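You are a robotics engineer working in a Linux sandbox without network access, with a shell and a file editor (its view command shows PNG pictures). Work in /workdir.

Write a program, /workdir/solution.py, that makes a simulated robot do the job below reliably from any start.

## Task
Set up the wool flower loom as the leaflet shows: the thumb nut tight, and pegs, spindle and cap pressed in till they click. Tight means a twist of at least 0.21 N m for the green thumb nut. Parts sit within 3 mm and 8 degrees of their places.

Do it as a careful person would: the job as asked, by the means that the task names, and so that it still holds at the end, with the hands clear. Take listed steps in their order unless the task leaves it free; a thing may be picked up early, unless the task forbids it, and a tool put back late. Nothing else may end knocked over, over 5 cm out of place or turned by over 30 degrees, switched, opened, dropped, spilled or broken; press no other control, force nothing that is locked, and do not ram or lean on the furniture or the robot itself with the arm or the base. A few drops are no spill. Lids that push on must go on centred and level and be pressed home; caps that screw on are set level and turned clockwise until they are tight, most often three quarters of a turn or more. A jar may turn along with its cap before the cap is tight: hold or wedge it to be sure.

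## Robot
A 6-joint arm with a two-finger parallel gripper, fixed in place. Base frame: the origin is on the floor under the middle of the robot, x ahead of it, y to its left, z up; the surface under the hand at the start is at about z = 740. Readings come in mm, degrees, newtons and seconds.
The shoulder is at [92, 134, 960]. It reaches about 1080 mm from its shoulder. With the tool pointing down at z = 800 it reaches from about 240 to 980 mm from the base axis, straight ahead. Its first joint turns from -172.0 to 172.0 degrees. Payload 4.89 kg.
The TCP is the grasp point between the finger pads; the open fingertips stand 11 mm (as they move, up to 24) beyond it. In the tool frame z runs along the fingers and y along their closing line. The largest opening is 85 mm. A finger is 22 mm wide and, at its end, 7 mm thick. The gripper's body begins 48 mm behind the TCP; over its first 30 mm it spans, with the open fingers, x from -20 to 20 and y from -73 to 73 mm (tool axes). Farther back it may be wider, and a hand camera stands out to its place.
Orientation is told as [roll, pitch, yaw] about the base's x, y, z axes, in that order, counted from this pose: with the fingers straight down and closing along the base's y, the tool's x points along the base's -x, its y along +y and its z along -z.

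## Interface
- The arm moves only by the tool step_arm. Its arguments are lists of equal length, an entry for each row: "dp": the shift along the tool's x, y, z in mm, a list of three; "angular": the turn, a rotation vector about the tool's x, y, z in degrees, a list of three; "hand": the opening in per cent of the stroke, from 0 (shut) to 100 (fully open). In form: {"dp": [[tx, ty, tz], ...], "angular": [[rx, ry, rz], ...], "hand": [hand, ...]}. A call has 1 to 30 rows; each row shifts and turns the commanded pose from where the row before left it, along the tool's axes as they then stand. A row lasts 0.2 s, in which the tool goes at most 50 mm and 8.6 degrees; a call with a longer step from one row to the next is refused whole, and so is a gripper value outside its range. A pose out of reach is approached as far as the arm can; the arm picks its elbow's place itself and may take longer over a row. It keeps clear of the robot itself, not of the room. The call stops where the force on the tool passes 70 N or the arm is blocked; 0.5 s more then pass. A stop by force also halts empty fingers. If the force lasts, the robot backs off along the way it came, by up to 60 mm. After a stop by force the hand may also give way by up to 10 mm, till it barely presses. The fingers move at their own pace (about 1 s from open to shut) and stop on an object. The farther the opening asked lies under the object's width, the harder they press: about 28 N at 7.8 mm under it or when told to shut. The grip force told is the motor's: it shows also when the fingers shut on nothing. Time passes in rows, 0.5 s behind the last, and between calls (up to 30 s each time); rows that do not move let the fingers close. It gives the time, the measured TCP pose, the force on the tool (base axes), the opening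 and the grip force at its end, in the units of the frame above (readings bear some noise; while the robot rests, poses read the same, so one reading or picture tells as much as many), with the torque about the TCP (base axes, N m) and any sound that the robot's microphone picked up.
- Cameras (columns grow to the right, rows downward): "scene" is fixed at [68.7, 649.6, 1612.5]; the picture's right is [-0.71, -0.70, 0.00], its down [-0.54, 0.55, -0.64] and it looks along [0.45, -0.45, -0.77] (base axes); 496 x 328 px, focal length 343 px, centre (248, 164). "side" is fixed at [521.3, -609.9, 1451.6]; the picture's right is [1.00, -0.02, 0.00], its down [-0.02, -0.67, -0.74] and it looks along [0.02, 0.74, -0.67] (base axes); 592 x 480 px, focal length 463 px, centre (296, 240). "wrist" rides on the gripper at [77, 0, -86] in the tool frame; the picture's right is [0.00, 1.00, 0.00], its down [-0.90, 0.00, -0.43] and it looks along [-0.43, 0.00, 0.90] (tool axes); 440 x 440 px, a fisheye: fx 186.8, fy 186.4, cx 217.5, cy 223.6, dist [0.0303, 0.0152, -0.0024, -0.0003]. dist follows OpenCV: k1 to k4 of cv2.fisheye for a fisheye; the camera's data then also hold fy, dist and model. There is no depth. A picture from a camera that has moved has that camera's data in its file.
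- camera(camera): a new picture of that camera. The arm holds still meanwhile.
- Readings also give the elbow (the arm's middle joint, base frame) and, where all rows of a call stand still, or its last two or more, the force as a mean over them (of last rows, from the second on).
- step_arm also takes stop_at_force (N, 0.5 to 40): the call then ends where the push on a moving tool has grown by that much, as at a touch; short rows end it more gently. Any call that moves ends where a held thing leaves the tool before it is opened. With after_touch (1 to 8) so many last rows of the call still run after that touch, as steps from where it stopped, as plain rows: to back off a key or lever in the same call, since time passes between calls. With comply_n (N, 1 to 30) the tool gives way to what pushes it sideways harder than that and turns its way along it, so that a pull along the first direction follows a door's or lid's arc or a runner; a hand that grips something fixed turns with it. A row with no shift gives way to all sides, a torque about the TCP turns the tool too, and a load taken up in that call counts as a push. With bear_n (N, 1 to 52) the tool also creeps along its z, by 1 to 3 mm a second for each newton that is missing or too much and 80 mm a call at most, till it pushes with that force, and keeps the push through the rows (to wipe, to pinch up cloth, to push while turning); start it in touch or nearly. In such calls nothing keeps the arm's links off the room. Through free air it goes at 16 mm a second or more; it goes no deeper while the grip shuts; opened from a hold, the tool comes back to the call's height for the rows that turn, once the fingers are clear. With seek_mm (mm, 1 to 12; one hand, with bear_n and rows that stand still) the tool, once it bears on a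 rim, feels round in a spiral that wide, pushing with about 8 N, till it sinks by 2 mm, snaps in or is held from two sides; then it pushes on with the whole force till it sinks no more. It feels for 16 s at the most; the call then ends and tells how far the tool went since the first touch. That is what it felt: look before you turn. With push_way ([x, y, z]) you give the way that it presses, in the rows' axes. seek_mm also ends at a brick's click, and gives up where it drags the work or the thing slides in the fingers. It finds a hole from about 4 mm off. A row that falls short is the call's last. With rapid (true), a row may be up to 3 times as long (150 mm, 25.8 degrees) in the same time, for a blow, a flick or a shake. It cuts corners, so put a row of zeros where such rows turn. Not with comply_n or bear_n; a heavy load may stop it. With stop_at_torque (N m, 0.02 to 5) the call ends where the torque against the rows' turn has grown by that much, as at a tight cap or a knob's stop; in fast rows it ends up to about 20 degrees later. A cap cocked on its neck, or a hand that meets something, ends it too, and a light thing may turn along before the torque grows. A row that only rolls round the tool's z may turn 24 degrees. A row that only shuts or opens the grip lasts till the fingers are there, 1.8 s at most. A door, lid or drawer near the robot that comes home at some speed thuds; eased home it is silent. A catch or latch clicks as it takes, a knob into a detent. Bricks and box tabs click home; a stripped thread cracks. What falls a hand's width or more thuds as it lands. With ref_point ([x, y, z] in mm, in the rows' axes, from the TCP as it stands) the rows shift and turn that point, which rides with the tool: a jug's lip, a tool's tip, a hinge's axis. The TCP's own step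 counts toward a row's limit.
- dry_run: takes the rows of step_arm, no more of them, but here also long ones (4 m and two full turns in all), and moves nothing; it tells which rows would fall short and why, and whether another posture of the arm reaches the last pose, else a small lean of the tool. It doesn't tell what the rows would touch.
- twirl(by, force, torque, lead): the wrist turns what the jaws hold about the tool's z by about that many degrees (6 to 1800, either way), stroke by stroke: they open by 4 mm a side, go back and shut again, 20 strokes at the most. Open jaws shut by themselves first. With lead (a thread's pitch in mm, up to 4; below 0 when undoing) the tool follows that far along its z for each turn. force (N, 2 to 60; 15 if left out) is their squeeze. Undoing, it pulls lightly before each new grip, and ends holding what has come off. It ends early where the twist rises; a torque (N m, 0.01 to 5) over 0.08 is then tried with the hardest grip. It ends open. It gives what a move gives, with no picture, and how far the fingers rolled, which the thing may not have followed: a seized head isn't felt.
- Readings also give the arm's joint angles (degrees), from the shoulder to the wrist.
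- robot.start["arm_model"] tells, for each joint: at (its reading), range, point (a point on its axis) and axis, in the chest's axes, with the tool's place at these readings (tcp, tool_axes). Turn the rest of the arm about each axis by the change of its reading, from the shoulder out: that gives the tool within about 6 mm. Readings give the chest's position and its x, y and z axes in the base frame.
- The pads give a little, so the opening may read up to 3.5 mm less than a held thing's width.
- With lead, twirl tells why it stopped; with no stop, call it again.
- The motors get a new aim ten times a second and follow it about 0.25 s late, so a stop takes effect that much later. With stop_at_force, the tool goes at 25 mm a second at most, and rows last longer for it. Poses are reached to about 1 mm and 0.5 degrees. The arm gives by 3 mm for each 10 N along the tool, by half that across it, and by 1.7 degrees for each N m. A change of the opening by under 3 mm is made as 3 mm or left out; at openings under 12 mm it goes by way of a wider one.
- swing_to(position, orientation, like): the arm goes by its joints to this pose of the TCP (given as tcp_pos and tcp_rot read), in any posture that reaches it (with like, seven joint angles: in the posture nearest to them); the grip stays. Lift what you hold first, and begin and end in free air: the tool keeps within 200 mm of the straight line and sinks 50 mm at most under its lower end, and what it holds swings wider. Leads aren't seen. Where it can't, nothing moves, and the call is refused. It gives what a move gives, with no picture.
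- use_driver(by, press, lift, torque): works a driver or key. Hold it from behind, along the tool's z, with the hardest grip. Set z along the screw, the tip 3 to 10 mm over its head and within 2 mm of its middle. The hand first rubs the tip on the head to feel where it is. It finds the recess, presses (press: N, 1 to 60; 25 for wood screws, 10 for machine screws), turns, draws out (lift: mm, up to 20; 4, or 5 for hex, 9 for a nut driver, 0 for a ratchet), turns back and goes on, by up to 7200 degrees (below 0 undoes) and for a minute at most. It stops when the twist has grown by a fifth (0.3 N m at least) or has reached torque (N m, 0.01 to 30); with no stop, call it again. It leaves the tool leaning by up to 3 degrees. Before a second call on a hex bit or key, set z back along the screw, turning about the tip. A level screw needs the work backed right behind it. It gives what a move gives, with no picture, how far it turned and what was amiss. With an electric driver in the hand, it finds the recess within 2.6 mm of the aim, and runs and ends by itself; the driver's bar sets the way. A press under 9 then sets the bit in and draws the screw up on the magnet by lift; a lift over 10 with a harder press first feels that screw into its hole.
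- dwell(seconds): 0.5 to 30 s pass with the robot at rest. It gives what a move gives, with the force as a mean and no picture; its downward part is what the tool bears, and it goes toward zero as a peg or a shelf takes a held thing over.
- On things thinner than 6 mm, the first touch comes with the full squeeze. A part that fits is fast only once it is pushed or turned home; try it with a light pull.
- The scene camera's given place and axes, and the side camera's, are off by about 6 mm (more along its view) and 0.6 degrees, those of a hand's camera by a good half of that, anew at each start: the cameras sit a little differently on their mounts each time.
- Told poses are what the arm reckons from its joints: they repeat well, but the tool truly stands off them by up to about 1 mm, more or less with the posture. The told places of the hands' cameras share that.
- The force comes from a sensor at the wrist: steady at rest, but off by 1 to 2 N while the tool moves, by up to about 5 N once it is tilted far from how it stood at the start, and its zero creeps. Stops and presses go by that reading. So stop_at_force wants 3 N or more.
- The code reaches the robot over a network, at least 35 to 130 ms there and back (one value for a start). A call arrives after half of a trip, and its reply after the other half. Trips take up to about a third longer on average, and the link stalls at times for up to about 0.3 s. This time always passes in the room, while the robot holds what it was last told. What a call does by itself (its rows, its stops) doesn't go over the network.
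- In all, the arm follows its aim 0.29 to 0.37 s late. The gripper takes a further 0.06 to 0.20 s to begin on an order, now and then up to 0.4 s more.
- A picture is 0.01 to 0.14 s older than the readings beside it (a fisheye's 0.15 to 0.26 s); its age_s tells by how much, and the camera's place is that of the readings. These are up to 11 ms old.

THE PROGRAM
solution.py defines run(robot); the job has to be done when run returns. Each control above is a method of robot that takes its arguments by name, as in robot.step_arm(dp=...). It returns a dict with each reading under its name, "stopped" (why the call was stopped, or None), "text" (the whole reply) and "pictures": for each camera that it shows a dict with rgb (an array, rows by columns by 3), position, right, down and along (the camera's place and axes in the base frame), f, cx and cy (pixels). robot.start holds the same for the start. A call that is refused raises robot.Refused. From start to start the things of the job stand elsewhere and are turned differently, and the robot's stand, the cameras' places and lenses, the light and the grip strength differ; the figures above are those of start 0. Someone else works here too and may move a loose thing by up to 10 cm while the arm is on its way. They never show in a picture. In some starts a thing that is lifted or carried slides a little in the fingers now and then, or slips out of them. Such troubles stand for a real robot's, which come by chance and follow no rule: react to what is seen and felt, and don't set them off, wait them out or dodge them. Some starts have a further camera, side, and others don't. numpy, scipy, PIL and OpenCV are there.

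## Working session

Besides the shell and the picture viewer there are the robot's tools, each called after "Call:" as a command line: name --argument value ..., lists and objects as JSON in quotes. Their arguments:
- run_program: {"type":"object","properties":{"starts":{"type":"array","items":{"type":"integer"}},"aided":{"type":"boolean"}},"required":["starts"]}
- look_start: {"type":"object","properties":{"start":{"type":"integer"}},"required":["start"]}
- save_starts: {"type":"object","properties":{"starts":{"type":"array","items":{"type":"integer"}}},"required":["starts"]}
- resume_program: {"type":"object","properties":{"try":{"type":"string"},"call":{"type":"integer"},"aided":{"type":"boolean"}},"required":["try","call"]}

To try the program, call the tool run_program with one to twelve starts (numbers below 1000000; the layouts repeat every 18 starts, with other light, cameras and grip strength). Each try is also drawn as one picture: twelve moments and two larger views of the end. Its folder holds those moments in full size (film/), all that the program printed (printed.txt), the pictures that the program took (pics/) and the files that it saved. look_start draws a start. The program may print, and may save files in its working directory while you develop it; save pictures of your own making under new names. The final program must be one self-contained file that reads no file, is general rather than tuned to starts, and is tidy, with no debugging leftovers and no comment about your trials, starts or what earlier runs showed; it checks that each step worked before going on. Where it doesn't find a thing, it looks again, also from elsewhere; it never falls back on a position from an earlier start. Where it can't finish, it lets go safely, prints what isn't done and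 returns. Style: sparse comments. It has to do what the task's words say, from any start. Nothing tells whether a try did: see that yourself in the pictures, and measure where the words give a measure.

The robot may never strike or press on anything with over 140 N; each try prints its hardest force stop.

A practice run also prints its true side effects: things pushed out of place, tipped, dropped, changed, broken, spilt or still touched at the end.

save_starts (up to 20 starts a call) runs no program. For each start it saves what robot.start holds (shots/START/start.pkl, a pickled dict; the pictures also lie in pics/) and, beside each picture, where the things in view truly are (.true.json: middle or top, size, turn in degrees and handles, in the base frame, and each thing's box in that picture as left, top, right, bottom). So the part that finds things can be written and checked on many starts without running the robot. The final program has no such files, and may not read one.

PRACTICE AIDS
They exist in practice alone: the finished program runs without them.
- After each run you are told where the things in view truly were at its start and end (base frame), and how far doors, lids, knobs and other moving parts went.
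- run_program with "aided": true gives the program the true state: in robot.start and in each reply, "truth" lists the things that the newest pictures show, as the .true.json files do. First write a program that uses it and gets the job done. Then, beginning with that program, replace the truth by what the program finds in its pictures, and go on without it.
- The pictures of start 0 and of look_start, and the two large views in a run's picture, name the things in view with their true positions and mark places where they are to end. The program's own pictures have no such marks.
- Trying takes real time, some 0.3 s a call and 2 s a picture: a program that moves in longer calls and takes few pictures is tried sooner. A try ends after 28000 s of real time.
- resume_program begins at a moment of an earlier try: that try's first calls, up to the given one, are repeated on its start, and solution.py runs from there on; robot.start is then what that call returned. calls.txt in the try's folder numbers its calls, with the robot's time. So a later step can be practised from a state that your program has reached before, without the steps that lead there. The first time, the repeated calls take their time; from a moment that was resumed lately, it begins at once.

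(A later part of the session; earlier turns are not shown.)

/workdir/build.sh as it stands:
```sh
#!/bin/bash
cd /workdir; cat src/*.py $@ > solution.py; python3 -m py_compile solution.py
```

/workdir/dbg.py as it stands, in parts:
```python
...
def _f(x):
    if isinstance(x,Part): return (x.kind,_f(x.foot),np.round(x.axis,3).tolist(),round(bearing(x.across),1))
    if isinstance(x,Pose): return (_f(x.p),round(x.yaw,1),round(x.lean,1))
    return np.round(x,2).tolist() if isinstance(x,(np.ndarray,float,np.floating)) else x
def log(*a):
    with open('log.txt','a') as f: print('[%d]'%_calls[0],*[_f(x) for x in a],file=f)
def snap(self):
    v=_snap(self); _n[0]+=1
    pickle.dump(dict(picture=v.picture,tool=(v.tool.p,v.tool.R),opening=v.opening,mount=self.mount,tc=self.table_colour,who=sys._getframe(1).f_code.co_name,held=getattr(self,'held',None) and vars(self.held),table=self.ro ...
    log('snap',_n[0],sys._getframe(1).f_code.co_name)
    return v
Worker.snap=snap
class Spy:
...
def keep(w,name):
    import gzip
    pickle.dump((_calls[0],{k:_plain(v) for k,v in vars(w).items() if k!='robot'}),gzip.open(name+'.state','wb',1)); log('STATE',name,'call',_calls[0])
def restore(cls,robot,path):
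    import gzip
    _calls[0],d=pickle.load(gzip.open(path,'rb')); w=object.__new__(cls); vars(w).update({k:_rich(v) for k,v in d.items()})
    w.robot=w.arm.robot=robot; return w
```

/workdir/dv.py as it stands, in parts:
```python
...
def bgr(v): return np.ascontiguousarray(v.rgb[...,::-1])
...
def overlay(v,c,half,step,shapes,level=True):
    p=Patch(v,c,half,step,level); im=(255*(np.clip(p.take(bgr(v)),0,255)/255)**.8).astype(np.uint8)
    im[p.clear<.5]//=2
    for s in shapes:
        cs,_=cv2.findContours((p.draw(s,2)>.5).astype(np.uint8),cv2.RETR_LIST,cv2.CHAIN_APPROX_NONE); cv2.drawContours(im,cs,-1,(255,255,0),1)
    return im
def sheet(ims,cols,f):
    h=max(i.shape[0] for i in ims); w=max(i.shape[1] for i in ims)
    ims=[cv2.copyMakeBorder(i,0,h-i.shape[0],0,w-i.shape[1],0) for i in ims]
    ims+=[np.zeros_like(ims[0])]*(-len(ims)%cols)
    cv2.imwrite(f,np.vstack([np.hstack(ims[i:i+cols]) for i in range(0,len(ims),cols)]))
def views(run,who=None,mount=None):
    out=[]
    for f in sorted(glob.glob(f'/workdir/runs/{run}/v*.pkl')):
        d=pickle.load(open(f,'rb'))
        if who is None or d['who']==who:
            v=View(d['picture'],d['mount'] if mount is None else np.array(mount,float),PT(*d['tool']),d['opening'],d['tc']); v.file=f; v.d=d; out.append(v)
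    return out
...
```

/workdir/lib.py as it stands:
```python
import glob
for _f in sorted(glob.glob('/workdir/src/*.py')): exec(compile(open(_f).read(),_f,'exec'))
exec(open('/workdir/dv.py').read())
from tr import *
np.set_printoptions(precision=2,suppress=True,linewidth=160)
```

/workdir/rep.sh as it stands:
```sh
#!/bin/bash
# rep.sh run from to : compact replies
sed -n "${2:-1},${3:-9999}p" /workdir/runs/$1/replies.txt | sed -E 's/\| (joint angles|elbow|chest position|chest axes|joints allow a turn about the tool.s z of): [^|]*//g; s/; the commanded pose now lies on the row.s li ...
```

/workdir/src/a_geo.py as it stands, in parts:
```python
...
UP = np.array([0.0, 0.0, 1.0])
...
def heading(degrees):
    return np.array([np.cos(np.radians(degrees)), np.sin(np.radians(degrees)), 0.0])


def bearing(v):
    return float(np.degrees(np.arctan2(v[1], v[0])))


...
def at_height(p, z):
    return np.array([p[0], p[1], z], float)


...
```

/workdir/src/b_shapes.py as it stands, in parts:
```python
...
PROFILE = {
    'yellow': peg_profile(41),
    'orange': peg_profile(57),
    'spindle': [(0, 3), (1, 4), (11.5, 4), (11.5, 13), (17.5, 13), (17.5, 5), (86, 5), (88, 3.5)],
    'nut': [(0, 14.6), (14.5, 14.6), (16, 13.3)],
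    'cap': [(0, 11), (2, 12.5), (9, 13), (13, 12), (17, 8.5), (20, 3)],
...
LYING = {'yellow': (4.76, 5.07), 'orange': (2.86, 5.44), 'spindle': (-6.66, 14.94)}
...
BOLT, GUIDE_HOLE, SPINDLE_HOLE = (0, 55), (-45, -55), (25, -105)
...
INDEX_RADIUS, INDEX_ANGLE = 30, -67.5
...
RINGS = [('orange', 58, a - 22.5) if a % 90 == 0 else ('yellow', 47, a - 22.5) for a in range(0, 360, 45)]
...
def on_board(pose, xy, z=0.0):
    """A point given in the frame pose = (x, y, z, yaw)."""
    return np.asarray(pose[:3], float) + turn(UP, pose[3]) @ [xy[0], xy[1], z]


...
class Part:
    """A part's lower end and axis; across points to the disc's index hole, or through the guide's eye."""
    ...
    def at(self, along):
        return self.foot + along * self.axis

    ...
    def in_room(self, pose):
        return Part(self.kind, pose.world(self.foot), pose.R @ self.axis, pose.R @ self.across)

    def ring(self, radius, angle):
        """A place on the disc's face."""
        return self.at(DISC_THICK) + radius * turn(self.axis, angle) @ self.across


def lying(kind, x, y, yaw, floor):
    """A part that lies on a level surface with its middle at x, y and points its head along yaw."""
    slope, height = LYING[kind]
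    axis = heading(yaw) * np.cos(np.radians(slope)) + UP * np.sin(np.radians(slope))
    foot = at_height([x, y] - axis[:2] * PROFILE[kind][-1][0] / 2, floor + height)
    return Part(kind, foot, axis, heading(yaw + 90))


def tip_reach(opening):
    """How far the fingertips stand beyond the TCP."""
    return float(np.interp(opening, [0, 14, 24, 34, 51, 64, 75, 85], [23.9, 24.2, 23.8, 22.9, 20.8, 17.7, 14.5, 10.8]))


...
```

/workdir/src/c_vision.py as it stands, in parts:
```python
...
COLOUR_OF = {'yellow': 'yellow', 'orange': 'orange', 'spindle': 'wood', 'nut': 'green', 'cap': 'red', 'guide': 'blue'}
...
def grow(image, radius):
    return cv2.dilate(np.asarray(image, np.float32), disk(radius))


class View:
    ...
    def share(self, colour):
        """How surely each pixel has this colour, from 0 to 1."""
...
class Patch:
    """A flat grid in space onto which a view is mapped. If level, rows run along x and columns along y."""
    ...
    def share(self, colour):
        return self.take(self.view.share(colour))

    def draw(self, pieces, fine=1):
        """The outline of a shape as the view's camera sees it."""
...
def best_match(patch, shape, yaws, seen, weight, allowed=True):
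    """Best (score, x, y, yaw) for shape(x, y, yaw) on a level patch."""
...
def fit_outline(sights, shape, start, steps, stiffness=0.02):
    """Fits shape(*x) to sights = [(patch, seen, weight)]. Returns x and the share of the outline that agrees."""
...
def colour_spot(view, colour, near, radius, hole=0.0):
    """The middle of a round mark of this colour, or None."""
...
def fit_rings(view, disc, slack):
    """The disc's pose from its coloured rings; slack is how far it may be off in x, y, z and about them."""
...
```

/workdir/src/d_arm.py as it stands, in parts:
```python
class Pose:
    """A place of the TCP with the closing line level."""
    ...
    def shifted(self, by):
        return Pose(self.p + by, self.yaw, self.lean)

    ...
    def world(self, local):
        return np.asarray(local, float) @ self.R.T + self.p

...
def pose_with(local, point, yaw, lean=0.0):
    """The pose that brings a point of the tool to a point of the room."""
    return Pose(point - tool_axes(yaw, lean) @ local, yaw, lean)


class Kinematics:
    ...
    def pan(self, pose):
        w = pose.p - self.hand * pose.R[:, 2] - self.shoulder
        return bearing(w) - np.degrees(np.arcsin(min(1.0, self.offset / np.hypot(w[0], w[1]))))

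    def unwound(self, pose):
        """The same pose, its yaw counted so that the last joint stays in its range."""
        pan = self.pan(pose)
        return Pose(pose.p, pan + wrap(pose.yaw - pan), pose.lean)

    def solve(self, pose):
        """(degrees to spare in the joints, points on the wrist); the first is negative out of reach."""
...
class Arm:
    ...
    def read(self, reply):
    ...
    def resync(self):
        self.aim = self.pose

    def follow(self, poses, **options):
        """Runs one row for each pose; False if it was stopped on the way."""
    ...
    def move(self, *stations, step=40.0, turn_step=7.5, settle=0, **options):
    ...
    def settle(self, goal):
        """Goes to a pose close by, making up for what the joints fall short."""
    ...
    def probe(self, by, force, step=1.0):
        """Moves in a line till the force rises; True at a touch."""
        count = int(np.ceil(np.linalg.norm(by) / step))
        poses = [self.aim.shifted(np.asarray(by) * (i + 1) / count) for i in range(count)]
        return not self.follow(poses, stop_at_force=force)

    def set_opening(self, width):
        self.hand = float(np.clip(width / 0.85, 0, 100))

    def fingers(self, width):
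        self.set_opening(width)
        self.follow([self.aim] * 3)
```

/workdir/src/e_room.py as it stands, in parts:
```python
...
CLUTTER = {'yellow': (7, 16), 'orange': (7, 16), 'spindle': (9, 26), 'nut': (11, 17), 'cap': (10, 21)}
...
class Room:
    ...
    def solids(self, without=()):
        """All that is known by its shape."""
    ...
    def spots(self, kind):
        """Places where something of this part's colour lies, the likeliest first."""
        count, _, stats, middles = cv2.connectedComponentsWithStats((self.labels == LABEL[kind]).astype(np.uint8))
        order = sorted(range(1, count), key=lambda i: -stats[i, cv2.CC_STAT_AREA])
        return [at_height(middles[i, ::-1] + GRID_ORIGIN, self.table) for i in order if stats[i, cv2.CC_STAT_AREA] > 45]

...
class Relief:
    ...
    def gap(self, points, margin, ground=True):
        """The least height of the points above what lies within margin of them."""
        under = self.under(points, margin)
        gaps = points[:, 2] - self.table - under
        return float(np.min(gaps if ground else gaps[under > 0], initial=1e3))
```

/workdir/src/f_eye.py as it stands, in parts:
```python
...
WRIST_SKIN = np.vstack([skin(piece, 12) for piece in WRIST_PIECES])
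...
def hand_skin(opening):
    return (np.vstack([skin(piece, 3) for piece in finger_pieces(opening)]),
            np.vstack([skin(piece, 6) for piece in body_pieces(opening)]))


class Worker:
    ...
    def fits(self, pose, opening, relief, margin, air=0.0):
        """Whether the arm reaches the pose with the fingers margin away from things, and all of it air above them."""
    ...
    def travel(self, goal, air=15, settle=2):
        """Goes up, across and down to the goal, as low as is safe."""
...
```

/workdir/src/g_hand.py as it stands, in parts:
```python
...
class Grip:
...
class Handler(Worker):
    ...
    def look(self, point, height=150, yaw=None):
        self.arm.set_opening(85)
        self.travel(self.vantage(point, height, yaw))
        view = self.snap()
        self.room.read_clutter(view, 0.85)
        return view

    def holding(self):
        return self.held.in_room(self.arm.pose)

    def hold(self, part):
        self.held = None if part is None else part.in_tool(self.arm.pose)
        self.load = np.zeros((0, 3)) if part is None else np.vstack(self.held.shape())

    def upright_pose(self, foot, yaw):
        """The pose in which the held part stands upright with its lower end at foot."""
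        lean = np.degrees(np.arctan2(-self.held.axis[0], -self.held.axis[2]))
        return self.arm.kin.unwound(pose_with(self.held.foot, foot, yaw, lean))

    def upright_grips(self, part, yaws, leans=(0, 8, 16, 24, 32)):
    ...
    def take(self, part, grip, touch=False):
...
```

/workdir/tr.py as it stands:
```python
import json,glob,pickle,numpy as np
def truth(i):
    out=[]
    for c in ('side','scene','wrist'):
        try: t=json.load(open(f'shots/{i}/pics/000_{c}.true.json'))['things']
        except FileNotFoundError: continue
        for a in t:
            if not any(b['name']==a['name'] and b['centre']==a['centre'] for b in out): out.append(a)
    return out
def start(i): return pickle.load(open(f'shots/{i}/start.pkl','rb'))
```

```bash
cd /workdir; cat >> src/g_hand.py <<'E'

    def find_small(self, view, kind, near, search):
        """The part of this kind that fits best within search of near, and how well."""
        room = self.room
        floor = room.table
        others = room.solids() if kind == 'spindle' else room.solids(['boards', 'disc'])

        def sight(middle, half, step):
            patch = Patch(view, at_height(middle, floor + CLUTTER[kind][0]), half, step)
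            return patch, patch.share(COLOUR_OF[kind]), patch.clear * (grow(patch.draw(others), 1 / step) == 0)

        def part(x, y, yaw=0.0):
            return lying(kind, x, y, yaw, floor) if kind in LYING else Part(kind, [x, y, floor])

        def shape(*values):
            return part(*values).shape()

        patch, seen, weight = sight(near, search + 55, 1.0)
        allowed = np.linalg.norm(patch.points[..., :2] - near[:2], axis=-1) <= search
        score, *x = best_match(patch, shape, range(0, 360, 10) if kind in LYING else [0], seen, weight, allowed)
        x = x if kind in LYING else x[:2]
        x, agrees = fit_outline([sight(x, PROFILE[kind][-1][0] / 2 + 22, 0.5)], shape, x, (0.5, 0.5, 1.0)[:len(x)])
        log('found', kind, score, x, agrees)
        return part(*x)

    def lying_grip(self, part, slant, side):
        """Slant is the angle between the fingers and the part; side 1 has the camera low at the pick."""
        lean = side * (90 - slant - LYING[part.kind][0])
        yaw = bearing(part.axis) + 90 + 90 * side
        along = min(part.length - 8 - 11.6 / np.tan(np.radians(slant)), 44 if part.kind == 'spindle' else 32)
        corner = at_height(part.at(along), self.room.table + 1.0)
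        pose = pose_with([11 * side, 0, tip_reach(12)], corner, yaw, lean)
        return self.arm.kin.unwound(pose)

    def seek(self, force, width):
        arm = self.arm
        arm.follow([arm.aim] * 3, bear_n=force, seek_mm=width, push_way=(-UP @ arm.aim.R).tolist())
        arm.resync()
E
cat > x2.py <<'E'
def run(robot):
    w=restore(Handler,Spy(robot),'/workdir/runs/010_start3/down.state'); arm=w.arm; room=w.room
    w.seek(10,4); disc=w.holding(); log(disc)
    arm.fingers(50); w.hold(None); arm.move(arm.aim.shifted(45*UP),step=15)
    bolt=on_board(room.base,BOLT); room.fitted.append(Part('disc',bolt,UP,heading(room.base[3]+INDEX_ANGLE)))
    v=w.look(bolt,190); disc=fit_rings(v,room.fitted[0],[3,3,.1,.1,.1,3]); log(disc,colour_spot(v,'grey',bolt+44*UP,4)); room.fitted[0]=disc
    near=room.spots('nut')[0]; v=w.look(near); nut=w.find_small(v,'nut',near,20)
    g=next(w.upright_grips(nut,[bearing(nut.foot)])); w.take(nut,g); w.snap()
    yaw=arm.kin.pan(Pose(bolt,0))
    w.travel(w.upright_pose(disc.at(52),yaw),air=4); w.snap(); arm.settle(w.upright_pose(disc.at(47),yaw))
    t=arm.probe(-UP*12,4); log(t,w.holding(),arm.force)
    keep(w,'nut')
    w.seek(6,3); log(w.holding(),arm.force)
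    keep(w,'nut2')
    for i in range(3):
        arm.read(w.robot.twirl(by=720,force=15,torque=0.3,lead=1.25)); log(arm.pose)
    arm.resync(); w.snap()
    keep(w,'nut3')
E
./build.sh dbg.py x2.py
```

```text
(no output)
```

Call:
resume_program --try "010_start3" --call 51

```text
start 3: the program ran to its end; ended at 289 s after 25 calls; force stops 0; side effects: none; picture: runs/012_start3/film.png
truly, at the start (base frame, mm): white petal disc middle [680.0, 561.0, 755.0], turned -173.0 degrees; orange wool bobbin middle [655.0, 738.0, 770.0], turned -140.0 degrees; blue yarn guide middle [637.0, -10.0, 782.0], turned -90.0 degrees; green thumb nut middle [456.0, 657.0, 748.0], turned -123.0 degrees; orange loom peg middle [621.0, -178.0, 747.0], turned 122.0 degrees; orange loom peg middle [465.0, 358.0, 747.0], turned -147.0 degrees; orange loom peg middle [662.0, -60.0, 747.0], turned -54.0 degrees; orange loom peg middle [714.0, -2.0, 747.0], turned 40.0 degrees; yellow loom peg middle [460.0, 154.0, 747.0], turned 105.0 degrees; yellow loom peg middle [482.0, 8.0, 747.0], turned 43.0 degrees; yellow loom peg middle [698.0, 294.0, 747.0], turned -17.0 degrees; yellow loom peg middle [700.0, -81.0, 747.0], turned 57.0 degrees; wooden spindle middle [469.0, 272.0, 750.0], turned 89.0 degrees; red spindle cap middle [418.0, -65.0, 750.0], turned 95.0 degrees; peg block middle [595.0, 32.0, 750.0], turned -90.0 degrees; leaflet middle [925.0, 287.0, 873.0], turned -82.0 degrees
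truly, at the end (base frame, mm): white petal disc middle [605.0, 355.0, 777.0], turned -90.0 degrees; orange wool bobbin middle [655.0, 738.0, 770.0], turned -140.0 degrees; blue yarn guide middle [637.0, -10.0, 782.0], turned -90.0 degrees; green thumb nut middle [605.0, 355.0, 800.0], turned -153.0 degrees; orange loom peg middle [621.0, -178.0, 747.0], turned 122.0 degrees; orange loom peg middle [465.0, 358.0, 747.0], turned -147.0 degrees; orange loom peg middle [662.0, -60.0, 747.0], turned -54.0 degrees; orange loom peg middle [714.0, -2.0, 747.0], turned 40.0 degrees; yellow loom peg middle [460.0, 154.0, 747.0], turned 105.0 degrees; yellow loom peg middle [482.0, 8.0, 747.0], turned 43.0 degrees; yellow loom peg middle [698.0, 294.0, 747.0], turned -17.0 degrees; yellow loom peg middle [700.0, -81.0, 747.0], turned 57.0 degrees; wooden spindle middle [469.0, 272.0, 750.0], turned 89.0 degrees; red spindle cap middle [418.0, -65.0, 750.0], turned 95.0 degrees; leaflet middle [925.0, 287.0, 873.0], turned -82.0 degrees; peg block middle [595.0, 32.0, 750.0], turned -90.0 degrees
```

```bash
cd /workdir; grep -v snap runs/012_start3/log.txt; ./rep.sh 012_start3 | tail -8; cat runs/012_start3/printed.txt
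```

```text
[52] ('disc', [606.07, 354.4, 762.2], [0.0, -0.0, 1.0], -67.4)
[56] ('disc', [604.56, 354.59, 761.99], [-0.0, 0.0, 1.0], -67.6) [604.55, 354.61, 806.0]
[58] found nut 0.63 [456.39, 656.14] 0.8399999737739563
[63] gripped nut 30.7 38.2 [0.3, 0.5, -0.4] [0.31, -0.04, 0.54]
[64] lifted 30.7 37.6 [0.2, 0.1, -0.7]
[71] True ('nut', [604.55, 354.53, 799.4], [-0.007, 0.003, 1.0], -33.4) [1.0, 0.5, 0.1]
[71] STATE nut call 71
[72] ('nut', [604.61, 354.51, 799.4], [-0.006, -0.0, 1.0], -33.4) [0.8, 1.5, -0.1]
[72] STATE nut2 call 72
[73] ([605.7, 354.1, 824.4], 21.4, 0.9)
[74] ([605.3, 354.0, 822.4], 21.1, 1.0)
[75] ([605.3, 353.9, 821.4], 21.2, 0.7)
[76] STATE nut3 call 76
[69] step_arm {} 2 0.0 | 118.1 | pos: [605.3, 354.4, 836.1] | rot: [-0.2, 0.2, 21.0] | force: [0.2, 0.2, 0.0] | torque: [-0.04, 0.03, 0.01] | opening: 30.7 | ff: 37.9 
[70] step_arm {} 2 0.0 | 119.1 | pos: [604.4, 355.1, 835.8] | rot: [-0.2, 0.2, 21.0] | force: [0.4, 0.6, -0.1] | torque: [-0.07, 0.05, 0.01] | opening: 30.7 | ff: 38.1 
[71] step_arm {'stop_at_force': 4} 12 0.0 | 121.9 | pos: [604.6, 354.4, 826.2] | rot: [-0.1, -0.2, 21.5] | force: [1.0, 0.5, 0.1] | torque: [-0.12, 0.12, 0.02] | opening: 30.7 | ff: 37.6 | stopped in row 11: TOUCH
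[72] step_arm {'bear_n': 6, 'seek_mm': 3, 'push_way': [-0.0017453389990683718, 0.0, 0.9999984768947291]} 3 0.0 | 126.4 | pos: [604.7, 354.3, 826.2] | rot: [0.1, -0.2, 21.5] | force: [0.8, 1.5, -0.1] | mean force: [1.2, -1.52, 5.44] | torque: [-0.14, 0.1, 0.02] | opening: 30.7 | ff: 37.5 | the tool went since the first touch: [0.1, -0.1, 0.0] | stopped in row 3: it sank and bears again, or is held from two sides; the commanded pose is now the measured one
[73] twirl {'by': 720, 'force': 15, 'torque': 0.3, 'lead': 1.25} 0 0 | 179.1 | pos: [605.7, 354.1, 824.4] | rot: [0.6, -0.9, 21.4] | force: [-0.3, 0.9, 0.1] | mean force: [0.14, 0.78, 0.05] | torque: [-0.15, -0.05, 0.02] | opening: 45.5 | ff: 0.0 | fingers rolled: 720.0 | strokes: 6
[74] twirl {'by': 720, 'force': 15, 'torque': 0.3, 'lead': 1.25} 0 0 | 233.8 | pos: [605.3, 354.0, 822.4] | rot: [1.0, -1.0, 21.1] | force: [0.7, 0.2, 0.6] | mean force: [0.45, 0.4, 0.16] | torque: [-0.02, 0.12, 0.01] | opening: 45.5 | ff: 0.1 | fingers rolled: 720.0 | strokes: 6
[75] twirl {'by': 720, 'force': 15, 'torque': 0.3, 'lead': 1.25} 0 0 | 289.0 | pos: [605.3, 353.9, 821.4] | rot: [1.5, -0.7, 21.2] | force: [0.2, 0.3, 0.0] | mean force: [0.47, 0.61, 0.21] | torque: [-0.03, 0.02, 0.0] | opening: 45.5 | ff: 0.0 | fingers rolled: 720.0 | strokes: 6
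[76] camera {'camera': 'wrist'} 0 0 | 
```

```bash
cd /workdir; cat > x2.py <<'E'
def run(robot):
    w=restore(Handler,Spy(robot),'/workdir/runs/012_start3/nut3.state'); arm=w.arm; room=w.room
    disc=room.fitted[0]
    for i in range(3):
        arm.settle(Pose(disc.at(30+3+tip_reach(30)),21))
        arm.read(w.robot.twirl(by=360,force=15,torque=0.3,lead=1.25)); log(arm.pose); arm.resync()
        if arm.stopped: break
    keep(w,'nut4')
E
./build.sh dbg.py x2.py; sed -n 70,80p runs/012_start3/calls.txt | cut -c1-200
```

```text
70 119.1 s step_arm
71 121.9 s step_arm
72 126.4 s step_arm
73 179.1 s twirl
74 233.8 s twirl
75 289.0 s twirl
76 289.0 s camera
```

Call:
resume_program --try "012_start3" --call 76

```text
start 3: the program ran to its end; ended at 305 s after 4 calls; force stops 0; side effects: none; picture: runs/013_start3/film.png
truly, at the start (base frame, mm): white petal disc middle [680.0, 561.0, 755.0], turned -173.0 degrees; orange wool bobbin middle [655.0, 738.0, 770.0], turned -140.0 degrees; blue yarn guide middle [637.0, -10.0, 782.0], turned -90.0 degrees; green thumb nut middle [456.0, 657.0, 748.0], turned -123.0 degrees; orange loom peg middle [621.0, -178.0, 747.0], turned 122.0 degrees; orange loom peg middle [465.0, 358.0, 747.0], turned -147.0 degrees; orange loom peg middle [662.0, -60.0, 747.0], turned -54.0 degrees; orange loom peg middle [714.0, -2.0, 747.0], turned 40.0 degrees; yellow loom peg middle [460.0, 154.0, 747.0], turned 105.0 degrees; yellow loom peg middle [482.0, 8.0, 747.0], turned 43.0 degrees; yellow loom peg middle [698.0, 294.0, 747.0], turned -17.0 degrees; yellow loom peg middle [700.0, -81.0, 747.0], turned 57.0 degrees; wooden spindle middle [469.0, 272.0, 750.0], turned 89.0 degrees; red spindle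 cap middle [418.0, -65.0, 750.0], turned 95.0 degrees; peg block middle [595.0, 32.0, 750.0], turned -90.0 degrees; leaflet middle [925.0, 287.0, 873.0], turned -82.0 degrees
truly, at the end (base frame, mm): white petal disc middle [605.0, 355.0, 777.0], turned -90.0 degrees; orange wool bobbin middle [655.0, 738.0, 770.0], turned -140.0 degrees; blue yarn guide middle [637.0, -10.0, 782.0], turned -90.0 degrees; green thumb nut middle [605.0, 355.0, 800.0], turned -167.0 degrees; orange loom peg middle [621.0, -178.0, 747.0], turned 122.0 degrees; orange loom peg middle [465.0, 358.0, 747.0], turned -147.0 degrees; orange loom peg middle [662.0, -60.0, 747.0], turned -54.0 degrees; orange loom peg middle [714.0, -2.0, 747.0], turned 40.0 degrees; yellow loom peg middle [460.0, 154.0, 747.0], turned 105.0 degrees; yellow loom peg middle [482.0, 8.0, 747.0], turned 43.0 degrees; yellow loom peg middle [698.0, 294.0, 747.0], turned -17.0 degrees; yellow loom peg middle [700.0, -81.0, 747.0], turned 57.0 degrees; wooden spindle middle [469.0, 272.0, 750.0], turned 89.0 degrees; red spindle cap middle [418.0, -65.0, 750.0], turned 95.0 degrees; leaflet middle [925.0, 287.0, 873.0], turned -82.0 degrees; peg block middle [595.0, 32.0, 750.0], turned -90.0 degrees
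```

```bash
cd /workdir; grep -v snap runs/013_start3/log.txt; ./rep.sh 013_start3 | grep twirl; cat runs/013_start3/printed.txt
```

```text
[80] ([605.3, 354.6, 818.0], 0.7, 0.2)
[80] STATE nut4 call 80
[80] twirl {'by': 360, 'force': 15, 'torque': 0.3, 'lead': 1.25} 0 0 | 305.3 | pos: [605.3, 354.6, 818.0] | rot: [0.0, -0.2, 0.7] | force: [-0.2, 1.0, 0.0] | mean force: [0.16, 0.78, 0.36] | torque: [-0.13, -0.04, 0.03] | opening: 45.9 | ff: 0.0 | fingers rolled: 9.0 | strokes: 2 | stopped: the twist at the wrist rose to the torque asked for
```

```bash
cd /workdir; cat > x2.py <<'E'
def run(robot):
    w=restore(Handler,Spy(robot),'/workdir/runs/013_start3/nut4.state'); arm=w.arm; room=w.room
    disc=room.fitted[0]
    arm.fingers(0); log(arm.opening,arm.reply['wrist_torque'])
    for i in range(30):
        arm.follow([Pose(arm.aim.p,arm.aim.yaw-2)]+[Pose(arm.aim.p,arm.aim.yaw-2)]*2); log(arm.pose.yaw,arm.reply['wrist_torque'][2],arm.opening,[k for k in arm.reply if k not in robot.start])
        if arm.reply['wrist_torque'][2]>1.2: break
E
./build.sh dbg.py x2.py
```

```text
(no output)
```

Call:
resume_program --try "013_start3" --call 80

```text
start 3: the program ran to its end; ended at 346 s after 31 calls; force stops 0; side effects: loom nut is still touched; picture: runs/014_start3/film.png
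truly, at the start (base frame, mm): white petal disc middle [680.0, 561.0, 755.0], turned -173.0 degrees; orange wool bobbin middle [655.0, 738.0, 770.0], turned -140.0 degrees; blue yarn guide middle [637.0, -10.0, 782.0], turned -90.0 degrees; green thumb nut middle [456.0, 657.0, 748.0], turned -123.0 degrees; orange loom peg middle [621.0, -178.0, 747.0], turned 122.0 degrees; orange loom peg middle [465.0, 358.0, 747.0], turned -147.0 degrees; orange loom peg middle [662.0, -60.0, 747.0], turned -54.0 degrees; orange loom peg middle [714.0, -2.0, 747.0], turned 40.0 degrees; yellow loom peg middle [460.0, 154.0, 747.0], turned 105.0 degrees; yellow loom peg middle [482.0, 8.0, 747.0], turned 43.0 degrees; yellow loom peg middle [698.0, 294.0, 747.0], turned -17.0 degrees; yellow loom peg middle [700.0, -81.0, 747.0], turned 57.0 degrees; wooden spindle middle [469.0, 272.0, 750.0], turned 89.0 degrees; red spindle cap middle [418.0, -65.0, 750.0], turned 95.0 degrees; peg block middle [595.0, 32.0, 750.0], turned -90.0 degrees; leaflet middle [925.0, 287.0, 873.0], turned -82.0 degrees
truly, at the end (base frame, mm): white petal disc middle [605.0, 355.0, 777.0], turned -90.0 degrees; orange wool bobbin middle [655.0, 738.0, 770.0], turned -140.0 degrees; blue yarn guide middle [637.0, -10.0, 782.0], turned -90.0 degrees; green thumb nut middle [605.0, 355.0, 800.0], turned -177.0 degrees; orange loom peg middle [621.0, -178.0, 747.0], turned 122.0 degrees; orange loom peg middle [465.0, 358.0, 747.0], turned -147.0 degrees; orange loom peg middle [662.0, -60.0, 747.0], turned -54.0 degrees; orange loom peg middle [714.0, -2.0, 747.0], turned 40.0 degrees; yellow loom peg middle [460.0, 154.0, 747.0], turned 105.0 degrees; yellow loom peg middle [482.0, 8.0, 747.0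], turned 43.0 degrees; yellow loom peg middle [698.0, 294.0, 747.0], turned -17.0 degrees; yellow loom peg middle [700.0, -81.0, 747.0], turned 57.0 degrees; wooden spindle middle [469.0, 272.0, 750.0], turned 89.0 degrees; red spindle cap middle [418.0, -65.0, 750.0], turned 95.0 degrees; leaflet middle [925.0, 287.0, 873.0], turned -82.0 degrees; peg block middle [595.0, 32.0, 750.0], turned -90.0 degrees
```

```bash
cd /workdir; grep -v snap runs/014_start3/log.txt; cat runs/014_start3/printed.txt
```

```text
[81] 30.3 [0.21, -0.08, 0.02]
[82] -0.6 0.27 30.3 ["joints allow a turn about the tool's z of"]
[83] -2.4 0.24 30.3 ["joints allow a turn about the tool's z of"]
[84] -4.6 0.36 30.3 ["joints allow a turn about the tool's z of"]
[85] -6.3 0.42 30.3 ["joints allow a turn about the tool's z of"]
[86] -8.3 0.3 30.3 ["joints allow a turn about the tool's z of"]
[87] -10.3 0.3 30.3 ["joints allow a turn about the tool's z of"]
[88] -12.4 0.37 30.7 ["joints allow a turn about the tool's z of"]
[89] -14.6 0.31 30.7 ["joints allow a turn about the tool's z of"]
[90] -16.4 0.36 30.7 ["joints allow a turn about the tool's z of"]
[91] -18.8 0.21 30.7 ["joints allow a turn about the tool's z of"]
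[92] -20.6 0.23 30.7 ["joints allow a turn about the tool's z of"]
[93] -22.5 0.19 30.3 ["joints allow a turn about the tool's z of"]
[94] -24.7 0.22 30.3 ["joints allow a turn about the tool's z of"]
[95] -26.6 0.27 30.3 ["joints allow a turn about the tool's z of"]
[96] -28.6 0.31 30.0 ["joints allow a turn about the tool's z of"]
[97] -30.3 0.37 30.3 ["joints allow a turn about the tool's z of"]
[98] -32.3 0.52 30.3 ["joints allow a turn about the tool's z of"]
[99] -34.4 0.45 30.3 ["joints allow a turn about the tool's z of"]
[100] -36.5 0.3 30.7 ["joints allow a turn about the tool's z of"]
[101] -38.7 0.41 30.7 ["joints allow a turn about the tool's z of"]
[102] -40.6 0.17 30.7 ["joints allow a turn about the tool's z of"]
[103] -42.6 0.26 30.7 ["joints allow a turn about the tool's z of"]
[104] -44.9 0.29 30.7 ["joints allow a turn about the tool's z of"]
[105] -46.7 0.17 30.3 ["joints allow a turn about the tool's z of"]
[106] -48.8 0.2 30.3 ["joints allow a turn about the tool's z of"]
[107] -50.6 0.18 30.3 ["joints allow a turn about the tool's z of"]
[108] -52.5 0.33 30.0 ["joints allow a turn about the tool's z of"]
[109] -54.4 0.39 30.3 ["joints allow a turn about the tool's z of"]
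[110] -56.4 0.45 30.3 ["joints allow a turn about the tool's z of"]
[111] -58.5 0.45 30.3 ["joints allow a turn about the tool's z of"]
```

```bash
cd /workdir; cat > x2.py <<'E'
def run(robot):
    w=restore(Handler,Spy(robot),'/workdir/runs/013_start3/nut4.state'); arm=w.arm; room=w.room
    disc=room.fitted[0]; room.fitted.append(Part('nut',disc.at(30)))
    arm.move(arm.aim.shifted(45*UP),step=15)
    near=np.array([460,154,740.]); v=w.look(near); peg=w.find_small(v,'yellow',near,20); log(peg)
    relief=room.relief([],peg.shape())
    for side in (1,-1):
      for slant in (40,45,50,55,60): log(side,slant,w.fits(w.lying_grip(peg,slant,side).shifted(1*UP),24,relief,2))
    w.take(peg,Grip(w.lying_grip(peg,50,1),24,12),touch=True); w.snap()
    hole=min((disc.ring(r,a) for c,r,a in RINGS if c=='yellow'),key=lambda p:p[0]+.1*p[1])
    yaw=180+bearing(disc.foot-hole)
    log(w.upright_pose(hole,yaw),w.upright_pose(hole,yaw+180))
    yaw+=180
    w.travel(w.upright_pose(hole+25*UP,yaw+180),air=4); w.snap(); 
    keep(w,'peg')
    arm.settle(w.upright_pose(hole+3*UP,yaw+180)); w.snap(); log(w.holding(),hole)
    t=arm.probe(-UP*12,4); log(t,w.holding(),arm.force); w.snap()
    keep(w,'peg2')
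E
./build.sh dbg.py x2.py
```

```text
(no output)
```

Call:
resume_program --try "013_start3" --call 80

```text
start 3: the program crashed; ended at 310 s after 3 calls; force stops 0; side effects: none; picture: runs/015_start3/film.png
truly, at the start (base frame, mm): white petal disc middle [680.0, 561.0, 755.0], turned -173.0 degrees; orange wool bobbin middle [655.0, 738.0, 770.0], turned -140.0 degrees; blue yarn guide middle [637.0, -10.0, 782.0], turned -90.0 degrees; green thumb nut middle [456.0, 657.0, 748.0], turned -123.0 degrees; orange loom peg middle [621.0, -178.0, 747.0], turned 122.0 degrees; orange loom peg middle [465.0, 358.0, 747.0], turned -147.0 degrees; orange loom peg middle [662.0, -60.0, 747.0], turned -54.0 degrees; orange loom peg middle [714.0, -2.0, 747.0], turned 40.0 degrees; yellow loom peg middle [460.0, 154.0, 747.0], turned 105.0 degrees; yellow loom peg middle [482.0, 8.0, 747.0], turned 43.0 degrees; yellow loom peg middle [698.0, 294.0, 747.0], turned -17.0 degrees; yellow loom peg middle [700.0, -81.0, 747.0], turned 57.0 degrees; wooden spindle middle [469.0, 272.0, 750.0], turned 89.0 degrees; red spindle cap middle [418.0, -65.0, 750.0], turned 95.0 degrees; peg block middle [595.0, 32.0, 750.0], turned -90.0 degrees; leaflet middle [925.0, 287.0, 873.0], turned -82.0 degrees
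truly, at the end (base frame, mm): white petal disc middle [605.0, 355.0, 777.0], turned -90.0 degrees; orange wool bobbin middle [655.0, 738.0, 770.0], turned -140.0 degrees; blue yarn guide middle [637.0, -10.0, 782.0], turned -90.0 degrees; green thumb nut middle [605.0, 355.0, 800.0], turned -167.0 degrees; orange loom peg middle [621.0, -178.0, 747.0], turned 122.0 degrees; orange loom peg middle [465.0, 358.0, 747.0], turned -147.0 degrees; orange loom peg middle [662.0, -60.0, 747.0], turned -54.0 degrees; orange loom peg middle [714.0, -2.0, 747.0], turned 40.0 degrees; yellow loom peg middle [460.0, 154.0, 747.0], turned 105.0 degrees; yellow loom peg middle [482.0, 8.0, 747.0], turned 43.0 degrees; yellow loom peg middle [698.0, 294.0, 747.0], turned -17.0 degrees; yellow loom peg middle [700.0, -81.0, 747.0], turned 57.0 degrees; wooden spindle middle [469.0, 272.0, 750.0], turned 89.0 degrees; red spindle cap middle [418.0, -65.0, 750.0], turned 95.0 degrees; peg block middle [595.0, 32.0, 750.0], turned -90.0 degrees; leaflet middle [925.0, 287.0, 873.0], turned -82.0 degrees
Traceback (most recent call last):
  File "solution.py", line 1125, in run
    w.take(peg,Grip(w.lying_grip(peg,50,1),24,12),touch=True); w.snap()
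    ~~~~~~^^^^^^^^^^^^^^^^^^^^^^^^^^^^^^^^^^^^^^^^^^^^^^^^^^^
  File "solution.py", line 1021, in take
    rise = next(h for h in range(10, 200, 5) if self.fits(grip.pose.shifted(h * UP), grip.opening, relief, 12, 7))
StopIteration
```

```bash
cd /workdir; cat runs/015_start3/log.txt; cat runs/015_start3/printed.txt
```

```text
[83] snap 1 look
[83] found yellow 0.5 [459.56, 153.82, 217.74] 0.7699999809265137
[83] ('yellow', [475.72, 166.32, 745.07], [-0.788, -0.61, 0.083], -52.3)
[83] 1 40 False
[83] 1 45 False
[83] 1 50 False
[83] 1 55 False
[83] 1 60 False
[83] -1 40 False
[83] -1 45 False
[83] -1 50 False
[83] -1 55 False
[83] -1 60 False
Traceback (most recent call last):
  File "solution.py", line 1125, in run
    w.take(peg,Grip(w.lying_grip(peg,50,1),24,12),touch=True); w.snap()
    ~~~~~~^^^^^^^^^^^^^^^^^^^^^^^^^^^^^^^^^^^^^^^^^^^^^^^^^^^
  File "solution.py", line 1021, in take
    rise = next(h for h in range(10, 200, 5) if self.fits(grip.pose.shifted(h * UP), grip.opening, relief, 12, 7))
StopIteration
```

```bash
cd /workdir; cat >> lib.py <<'E'
import sys
exec(open('/workdir/dbg.py').read().replace("Worker.snap=snap",""))
def log(*a): print(*[_f(x) for x in a])
def state(p,cls=None):
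    w=restore(cls or Handler,None,'/workdir/runs/'+p+'.state'); return w
E
cat > t1.py <<'E'
from lib import *
w=state('013_start3/nut4'); room=w.room; kin=w.arm.kin
print(vars(kin))
peg=lying('yellow',459.56,153.82,217.74,740); relief=room.relief([],peg.shape())
for side in (1,-1):
  for slant in (40,50,60):
    pose=w.lying_grip(peg,slant,side); spare,wr=kin.solve(pose); f,b=hand_skin(24)
    log(side,slant,pose,spare,relief.gap(pose.world(f),2,False),relief.gap(pose.world(b),4),relief.gap(pose.world(WRIST_SKIN),8),relief.gap(wr,50))
# reach map for tilted picks
for side,slant in ((1,50),(-1,50),(1,60)):
  print(side,slant)
  for r in range(400,1001,100):
    print(r,''.join('#' if kin.solve(w.lying_grip(lying('yellow',r,0,a,740),slant,side))[0]>0 else '.' for a in range(-180,180,10)))
E
python3 t1.py
```

```text
{'shoulder': array([ 59.9,   0.2, 960. ]), 'offset': np.float64(134.0277949360524), 'upper': np.float64(425.00051488678116), 'fore': np.float64(392.07479930299576), 'wrist': np.float64(99.96643025250818), 'hand': np.float64(242.01264748652346)}
1 40 ([453.16, 148.87, 765.82], 37.7, 45.2) -17.03 1000.0 21.97 13.97 150.2
1 50 ([453.46, 149.1, 767.08], 37.7, 35.2) -14.56 1000.0 27.42 37.74 185.34
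1 60 ([454.71, 150.07, 767.54], 37.7, 25.2) -9.89 1000.0 32.07 60.4 215.66
-1 40 ([453.16, 148.87, 765.82], -142.3, -45.2) -17.03 1000.0 21.97 44.49 150.2
-1 50 ([453.46, 149.1, 767.08], -142.3, -35.2) -14.56 1000.0 27.42 63.03 185.34
-1 60 ([454.71, 150.07, 767.54], -142.3, -25.2) -9.89 1000.0 32.07 79.69 215.66
1 50
400 ..........####....#########.........
500 .......########....############.....
600 ###############....#################
700 ###############....#################
800 ################...#################
900 ############.............###########
1000 ########.....................#######
-1 50
400 ..........#################.........
500 .......########################.....
600 ##################################..
700 ##################################..
800 .#################################..
900 .###########.............#########..
1000 .#######.....................#####..
1 60
400 ...........###....########..........
500 ......#########...#############.....
600 ###############....#################
700 ################...#################
800 ################...#################
900 #############...........############
1000 ########.....................#######
```

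```bash
cd /workdir; python3 - <<'E'
s=open('x2.py').read()
a=s.index("    near=np.array"); b=s.index("    hole=min")
s=s[:a]+'''    for near in ([482,8,740.],[700,-81,740.]):
        near=np.array(near); v=w.look(near); peg=w.find_small(v,'yellow',near,20); log(peg)
        relief=room.relief([],peg.shape())
        if w.fits(w.lying_grip(peg,50,1).shifted(1*UP),24,relief,2): break
    w.take(peg,Grip(w.lying_grip(peg,50,1),24,12),touch=True); w.snap()
'''+s[b:]
s=s.replace("    yaw+=180\n","")
open('x2.py','w').write(s)
E
./build.sh dbg.py x2.py
```

```text
(no output)
```

Call:
resume_program --try "013_start3" --call 80

```text
start 3: the program ran to its end; ended at 346 s after 23 calls; force stops 0; side effects: loom nut is still touched; loom yellow3 is still touched; picture: runs/016_start3/film.png
truly, at the start (base frame, mm): white petal disc middle [680.0, 561.0, 755.0], turned -173.0 degrees; orange wool bobbin middle [655.0, 738.0, 770.0], turned -140.0 degrees; blue yarn guide middle [637.0, -10.0, 782.0], turned -90.0 degrees; green thumb nut middle [456.0, 657.0, 748.0], turned -123.0 degrees; orange loom peg middle [621.0, -178.0, 747.0], turned 122.0 degrees; orange loom peg middle [465.0, 358.0, 747.0], turned -147.0 degrees; orange loom peg middle [662.0, -60.0, 747.0], turned -54.0 degrees; orange loom peg middle [714.0, -2.0, 747.0], turned 40.0 degrees; yellow loom peg middle [460.0, 154.0, 747.0], turned 105.0 degrees; yellow loom peg middle [482.0, 8.0, 747.0], turned 43.0 degrees; yellow loom peg middle [698.0, 294.0, 747.0], turned -17.0 degrees; yellow loom peg middle [700.0, -81.0, 747.0], turned 57.0 degrees; wooden spindle middle [469.0, 272.0, 750.0], turned 89.0 degrees; red spindle cap middle [418.0, -65.0, 750.0],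 turned 95.0 degrees; peg block middle [595.0, 32.0, 750.0], turned -90.0 degrees; leaflet middle [925.0, 287.0, 873.0], turned -82.0 degrees
truly, at the end (base frame, mm): white petal disc middle [605.0, 355.0, 777.0], turned -90.0 degrees; orange wool bobbin middle [655.0, 738.0, 770.0], turned -140.0 degrees; blue yarn guide middle [637.0, -10.0, 782.0], turned -90.0 degrees; green thumb nut middle [605.0, 355.0, 800.0], turned -167.0 degrees; orange loom peg middle [621.0, -178.0, 747.0], turned 122.0 degrees; orange loom peg middle [465.0, 358.0, 747.0], turned -147.0 degrees; orange loom peg middle [662.0, -60.0, 747.0], turned -54.0 degrees; orange loom peg middle [714.0, -2.0, 747.0], turned 40.0 degrees; yellow loom peg middle [460.0, 154.0, 747.0], turned 105.0 degrees; yellow loom peg middle [482.0, 8.0, 747.0], turned 43.0 degrees; yellow loom peg middle [698.0, 294.0, 747.0], turned -17.0 degrees; yellow loom peg middle [570.0, 322.0, 801.0], turned 29.0 degrees; wooden spindle middle [469.0, 272.0, 750.0], turned 89.0 degrees; red spindle cap middle [418.0, -65.0, 750.0], turned 95.0 degrees; peg block middle [595.0, 32.0, 750.0], turned -90.0 degrees; leaflet middle [925.0, 287.0, 873.0], turned -82.0 degrees
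```

```bash
cd /workdir; cat runs/016_start3/log.txt
```

```text
[83] snap 1 look
[83] found yellow 0.62 [481.72, 7.99, 154.69] 0.8899999856948853
[83] ('yellow', [500.19, -0.74, 745.07], [-0.901, 0.426, 0.083], -115.3)
[85] snap 2 look
[85] found yellow 0.67 [699.46, -81.21, 304.13] 0.9100000262260437
[85] ('yellow', [688.0, -64.3, 745.07], [0.559, -0.825, 0.083], 34.1)
[88] touch [1.01, -0.51, -0.98] [2.0, 0.2, -0.4]
[93] gripped yellow 11.8 37.5 [1.9, 0.8, -0.5] [-0.49, -0.61, 0.12]
[94] lifted 11.8 38.4 [1.9, 0.7, -0.8]
[95] snap 3 run
[95] ([557.96, 306.85, 806.1], -135.1, -50.1) ([584.61, 335.93, 806.1], 44.9, -50.1)
[97] snap 4 run
[97] STATE peg call 97
[101] snap 5 run
[101] ('yellow', [571.65, 320.96, 780.12], [-0.009, 0.004, 1.0], -45.1) [571.29, 321.39, 775.99]
[102] True ('yellow', [571.33, 320.69, 780.32], [-0.009, 0.004, 1.0], -45.2) [-2.1, 1.1, 1.6]
[103] snap 6 run
[103] STATE peg2 call 103
```

```bash
cd /workdir; cat > t1.py <<'E'
from lib import *
vs=views('016_start3','run')
ims=[]
for v in vs:
    h=Part(**{k:x for k,x in v.d['held'].items() if k!='length'}).in_room(v.tool)
    ims.append(overlay(v,h.at(20),45,0.25,[h.shape()],False))
ims+=[cv2.resize(bgr(v).astype(np.uint8),(361,361)) for v in vs]
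sheet(ims,4,'v/a.png')
E
python3 t1.py; ls runs/016_start3/film
```

```text
00_289s.png
01_289s.png
02_305s.png
03_305s.png
04_305s.png
05_323s.png
06_323s.png
07_341s.png
08_341s.png
09_341s.png
10_346s.png
11_346s.png
```

View /workdir/v/a.png

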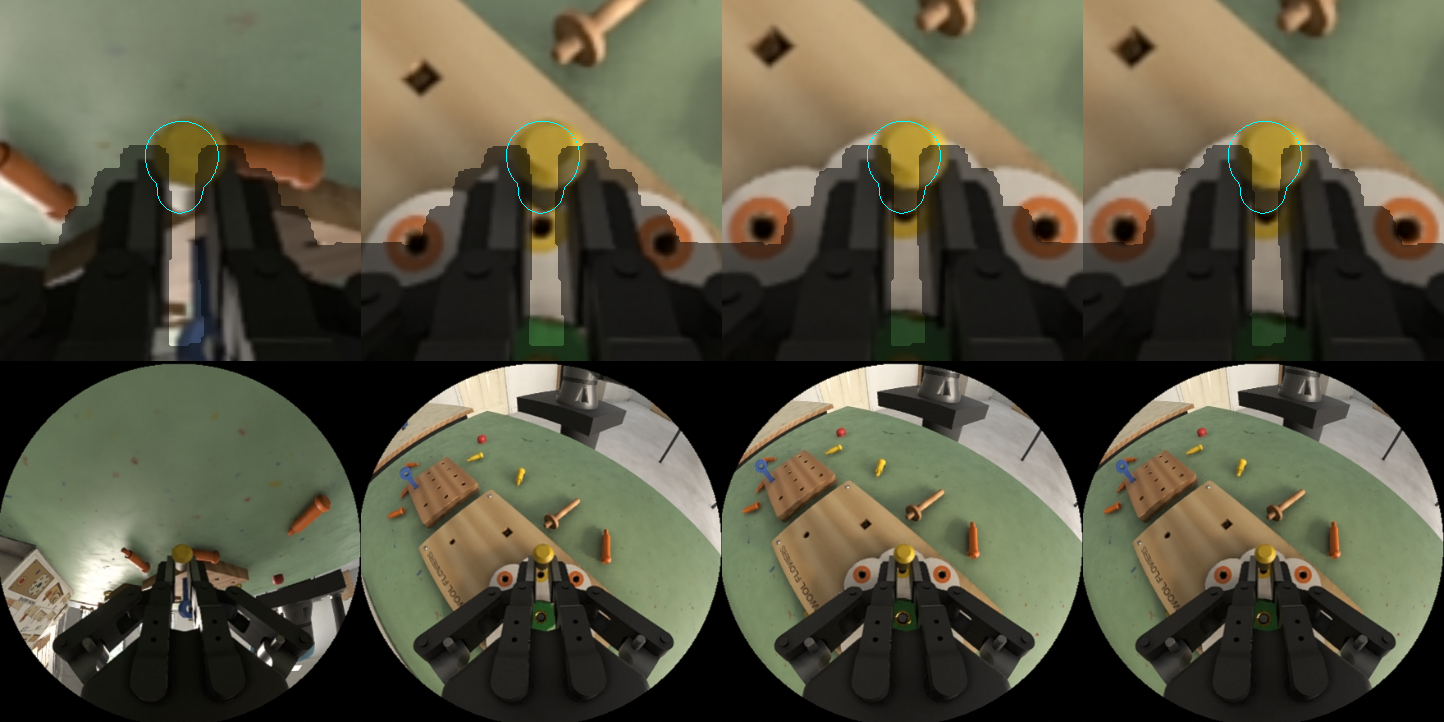

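```bash
cd /workdir; cat > x2.py <<'E'
def run(robot):
    w=restore(Handler,Spy(robot),'/workdir/runs/016_start3/peg.state'); arm=w.arm; room=w.room
    disc=room.fitted[0]
    hole=min((disc.ring(r,a) for c,r,a in RINGS if c=='yellow'),key=lambda p:p[0]+.1*p[1])
    yaw=180+bearing(disc.foot-hole)
    w.travel(w.upright_pose(hole+20*UP,yaw),air=4); w.snap(); 
    keep(w,'peg')
    arm.settle(w.upright_pose(hole+3*UP+[2.5,-1,0],yaw)); w.snap(); log(w.holding(),hole)
    t=arm.probe(-UP*9,4); log(t,w.holding(),arm.force); w.snap()
    w.seek(10,5); log(w.holding(),arm.force); w.snap()
    keep(w,'peg2')
    arm.fingers(26); w.snap(); arm.move(arm.aim.shifted(-40*arm.aim.R[:,2]),step=10); w.hold(None)
    w.look(hole,170)
    arm.set_opening(0); w.travel(Pose(hole+(45+24)*UP,yaw+90),air=5)
    t=arm.probe(-UP*15,4); log(t,arm.p-hole-24*UP,arm.force)
    keep(w,'peg3')
    for i in range(14):
        arm.follow([arm.aim.shifted(-UP)]*3); log(arm.p-hole-24*UP,arm.force,[k for k in arm.reply if k not in robot.start][1:])
        if arm.force[2]>35: break
    arm.move(arm.aim.shifted(30*UP))
E
./build.sh dbg.py x2.py
```

```text
(no output)
```

Call:
resume_program --try "016_start3" --call 97

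```text
start 3: the program ran to its end; ended at 391 s after 33 calls; force stops 0; side effects: none; picture: runs/017_start3/film.png
truly, at the start (base frame, mm): white petal disc middle [680.0, 561.0, 755.0], turned -173.0 degrees; orange wool bobbin middle [655.0, 738.0, 770.0], turned -140.0 degrees; blue yarn guide middle [637.0, -10.0, 782.0], turned -90.0 degrees; green thumb nut middle [456.0, 657.0, 748.0], turned -123.0 degrees; orange loom peg middle [621.0, -178.0, 747.0], turned 122.0 degrees; orange loom peg middle [465.0, 358.0, 747.0], turned -147.0 degrees; orange loom peg middle [662.0, -60.0, 747.0], turned -54.0 degrees; orange loom peg middle [714.0, -2.0, 747.0], turned 40.0 degrees; yellow loom peg middle [460.0, 154.0, 747.0], turned 105.0 degrees; yellow loom peg middle [482.0, 8.0, 747.0], turned 43.0 degrees; yellow loom peg middle [698.0, 294.0, 747.0], turned -17.0 degrees; yellow loom peg middle [700.0, -81.0, 747.0], turned 57.0 degrees; wooden spindle middle [469.0, 272.0, 750.0], turned 89.0 degrees; red spindle cap middle [418.0, -65.0, 750.0], turned 95.0 degrees; peg block middle [595.0, 32.0, 750.0], turned -90.0 degrees; leaflet middle [925.0, 287.0, 873.0], turned -82.0 degrees
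truly, at the end (base frame, mm): white petal disc middle [605.0, 355.0, 777.0], turned -90.0 degrees; orange wool bobbin middle [655.0, 738.0, 770.0], turned -140.0 degrees; blue yarn guide middle [637.0, -10.0, 782.0], turned -90.0 degrees; green thumb nut middle [605.0, 355.0, 800.0], turned -167.0 degrees; orange loom peg middle [621.0, -178.0, 747.0], turned 122.0 degrees; orange loom peg middle [465.0, 358.0, 747.0], turned -147.0 degrees; orange loom peg middle [662.0, -60.0, 747.0], turned -54.0 degrees; orange loom peg middle [714.0, -2.0, 747.0], turned 40.0 degrees; yellow loom peg middle [460.0, 154.0, 747.0], turned 105.0 degrees; yellow loom peg middle [482.0, 8.0, 747.0], turned 43.0 degrees; yellow loom peg middle [698.0, 294.0, 747.0], turned -17.0 degrees; yellow loom peg middle [572.0, 322.0, 785.0], turned -149.0 degrees; wooden spindle middle [469.0, 272.0, 750.0], turned 89.0 degrees; red spindle cap middle [418.0, -65.0, 750.0], turned 95.0 degrees; peg block middle [595.0, 32.0, 750.0], turned -90.0 degrees; leaflet middle [925.0, 287.0, 873.0], turned -82.0 degrees
```

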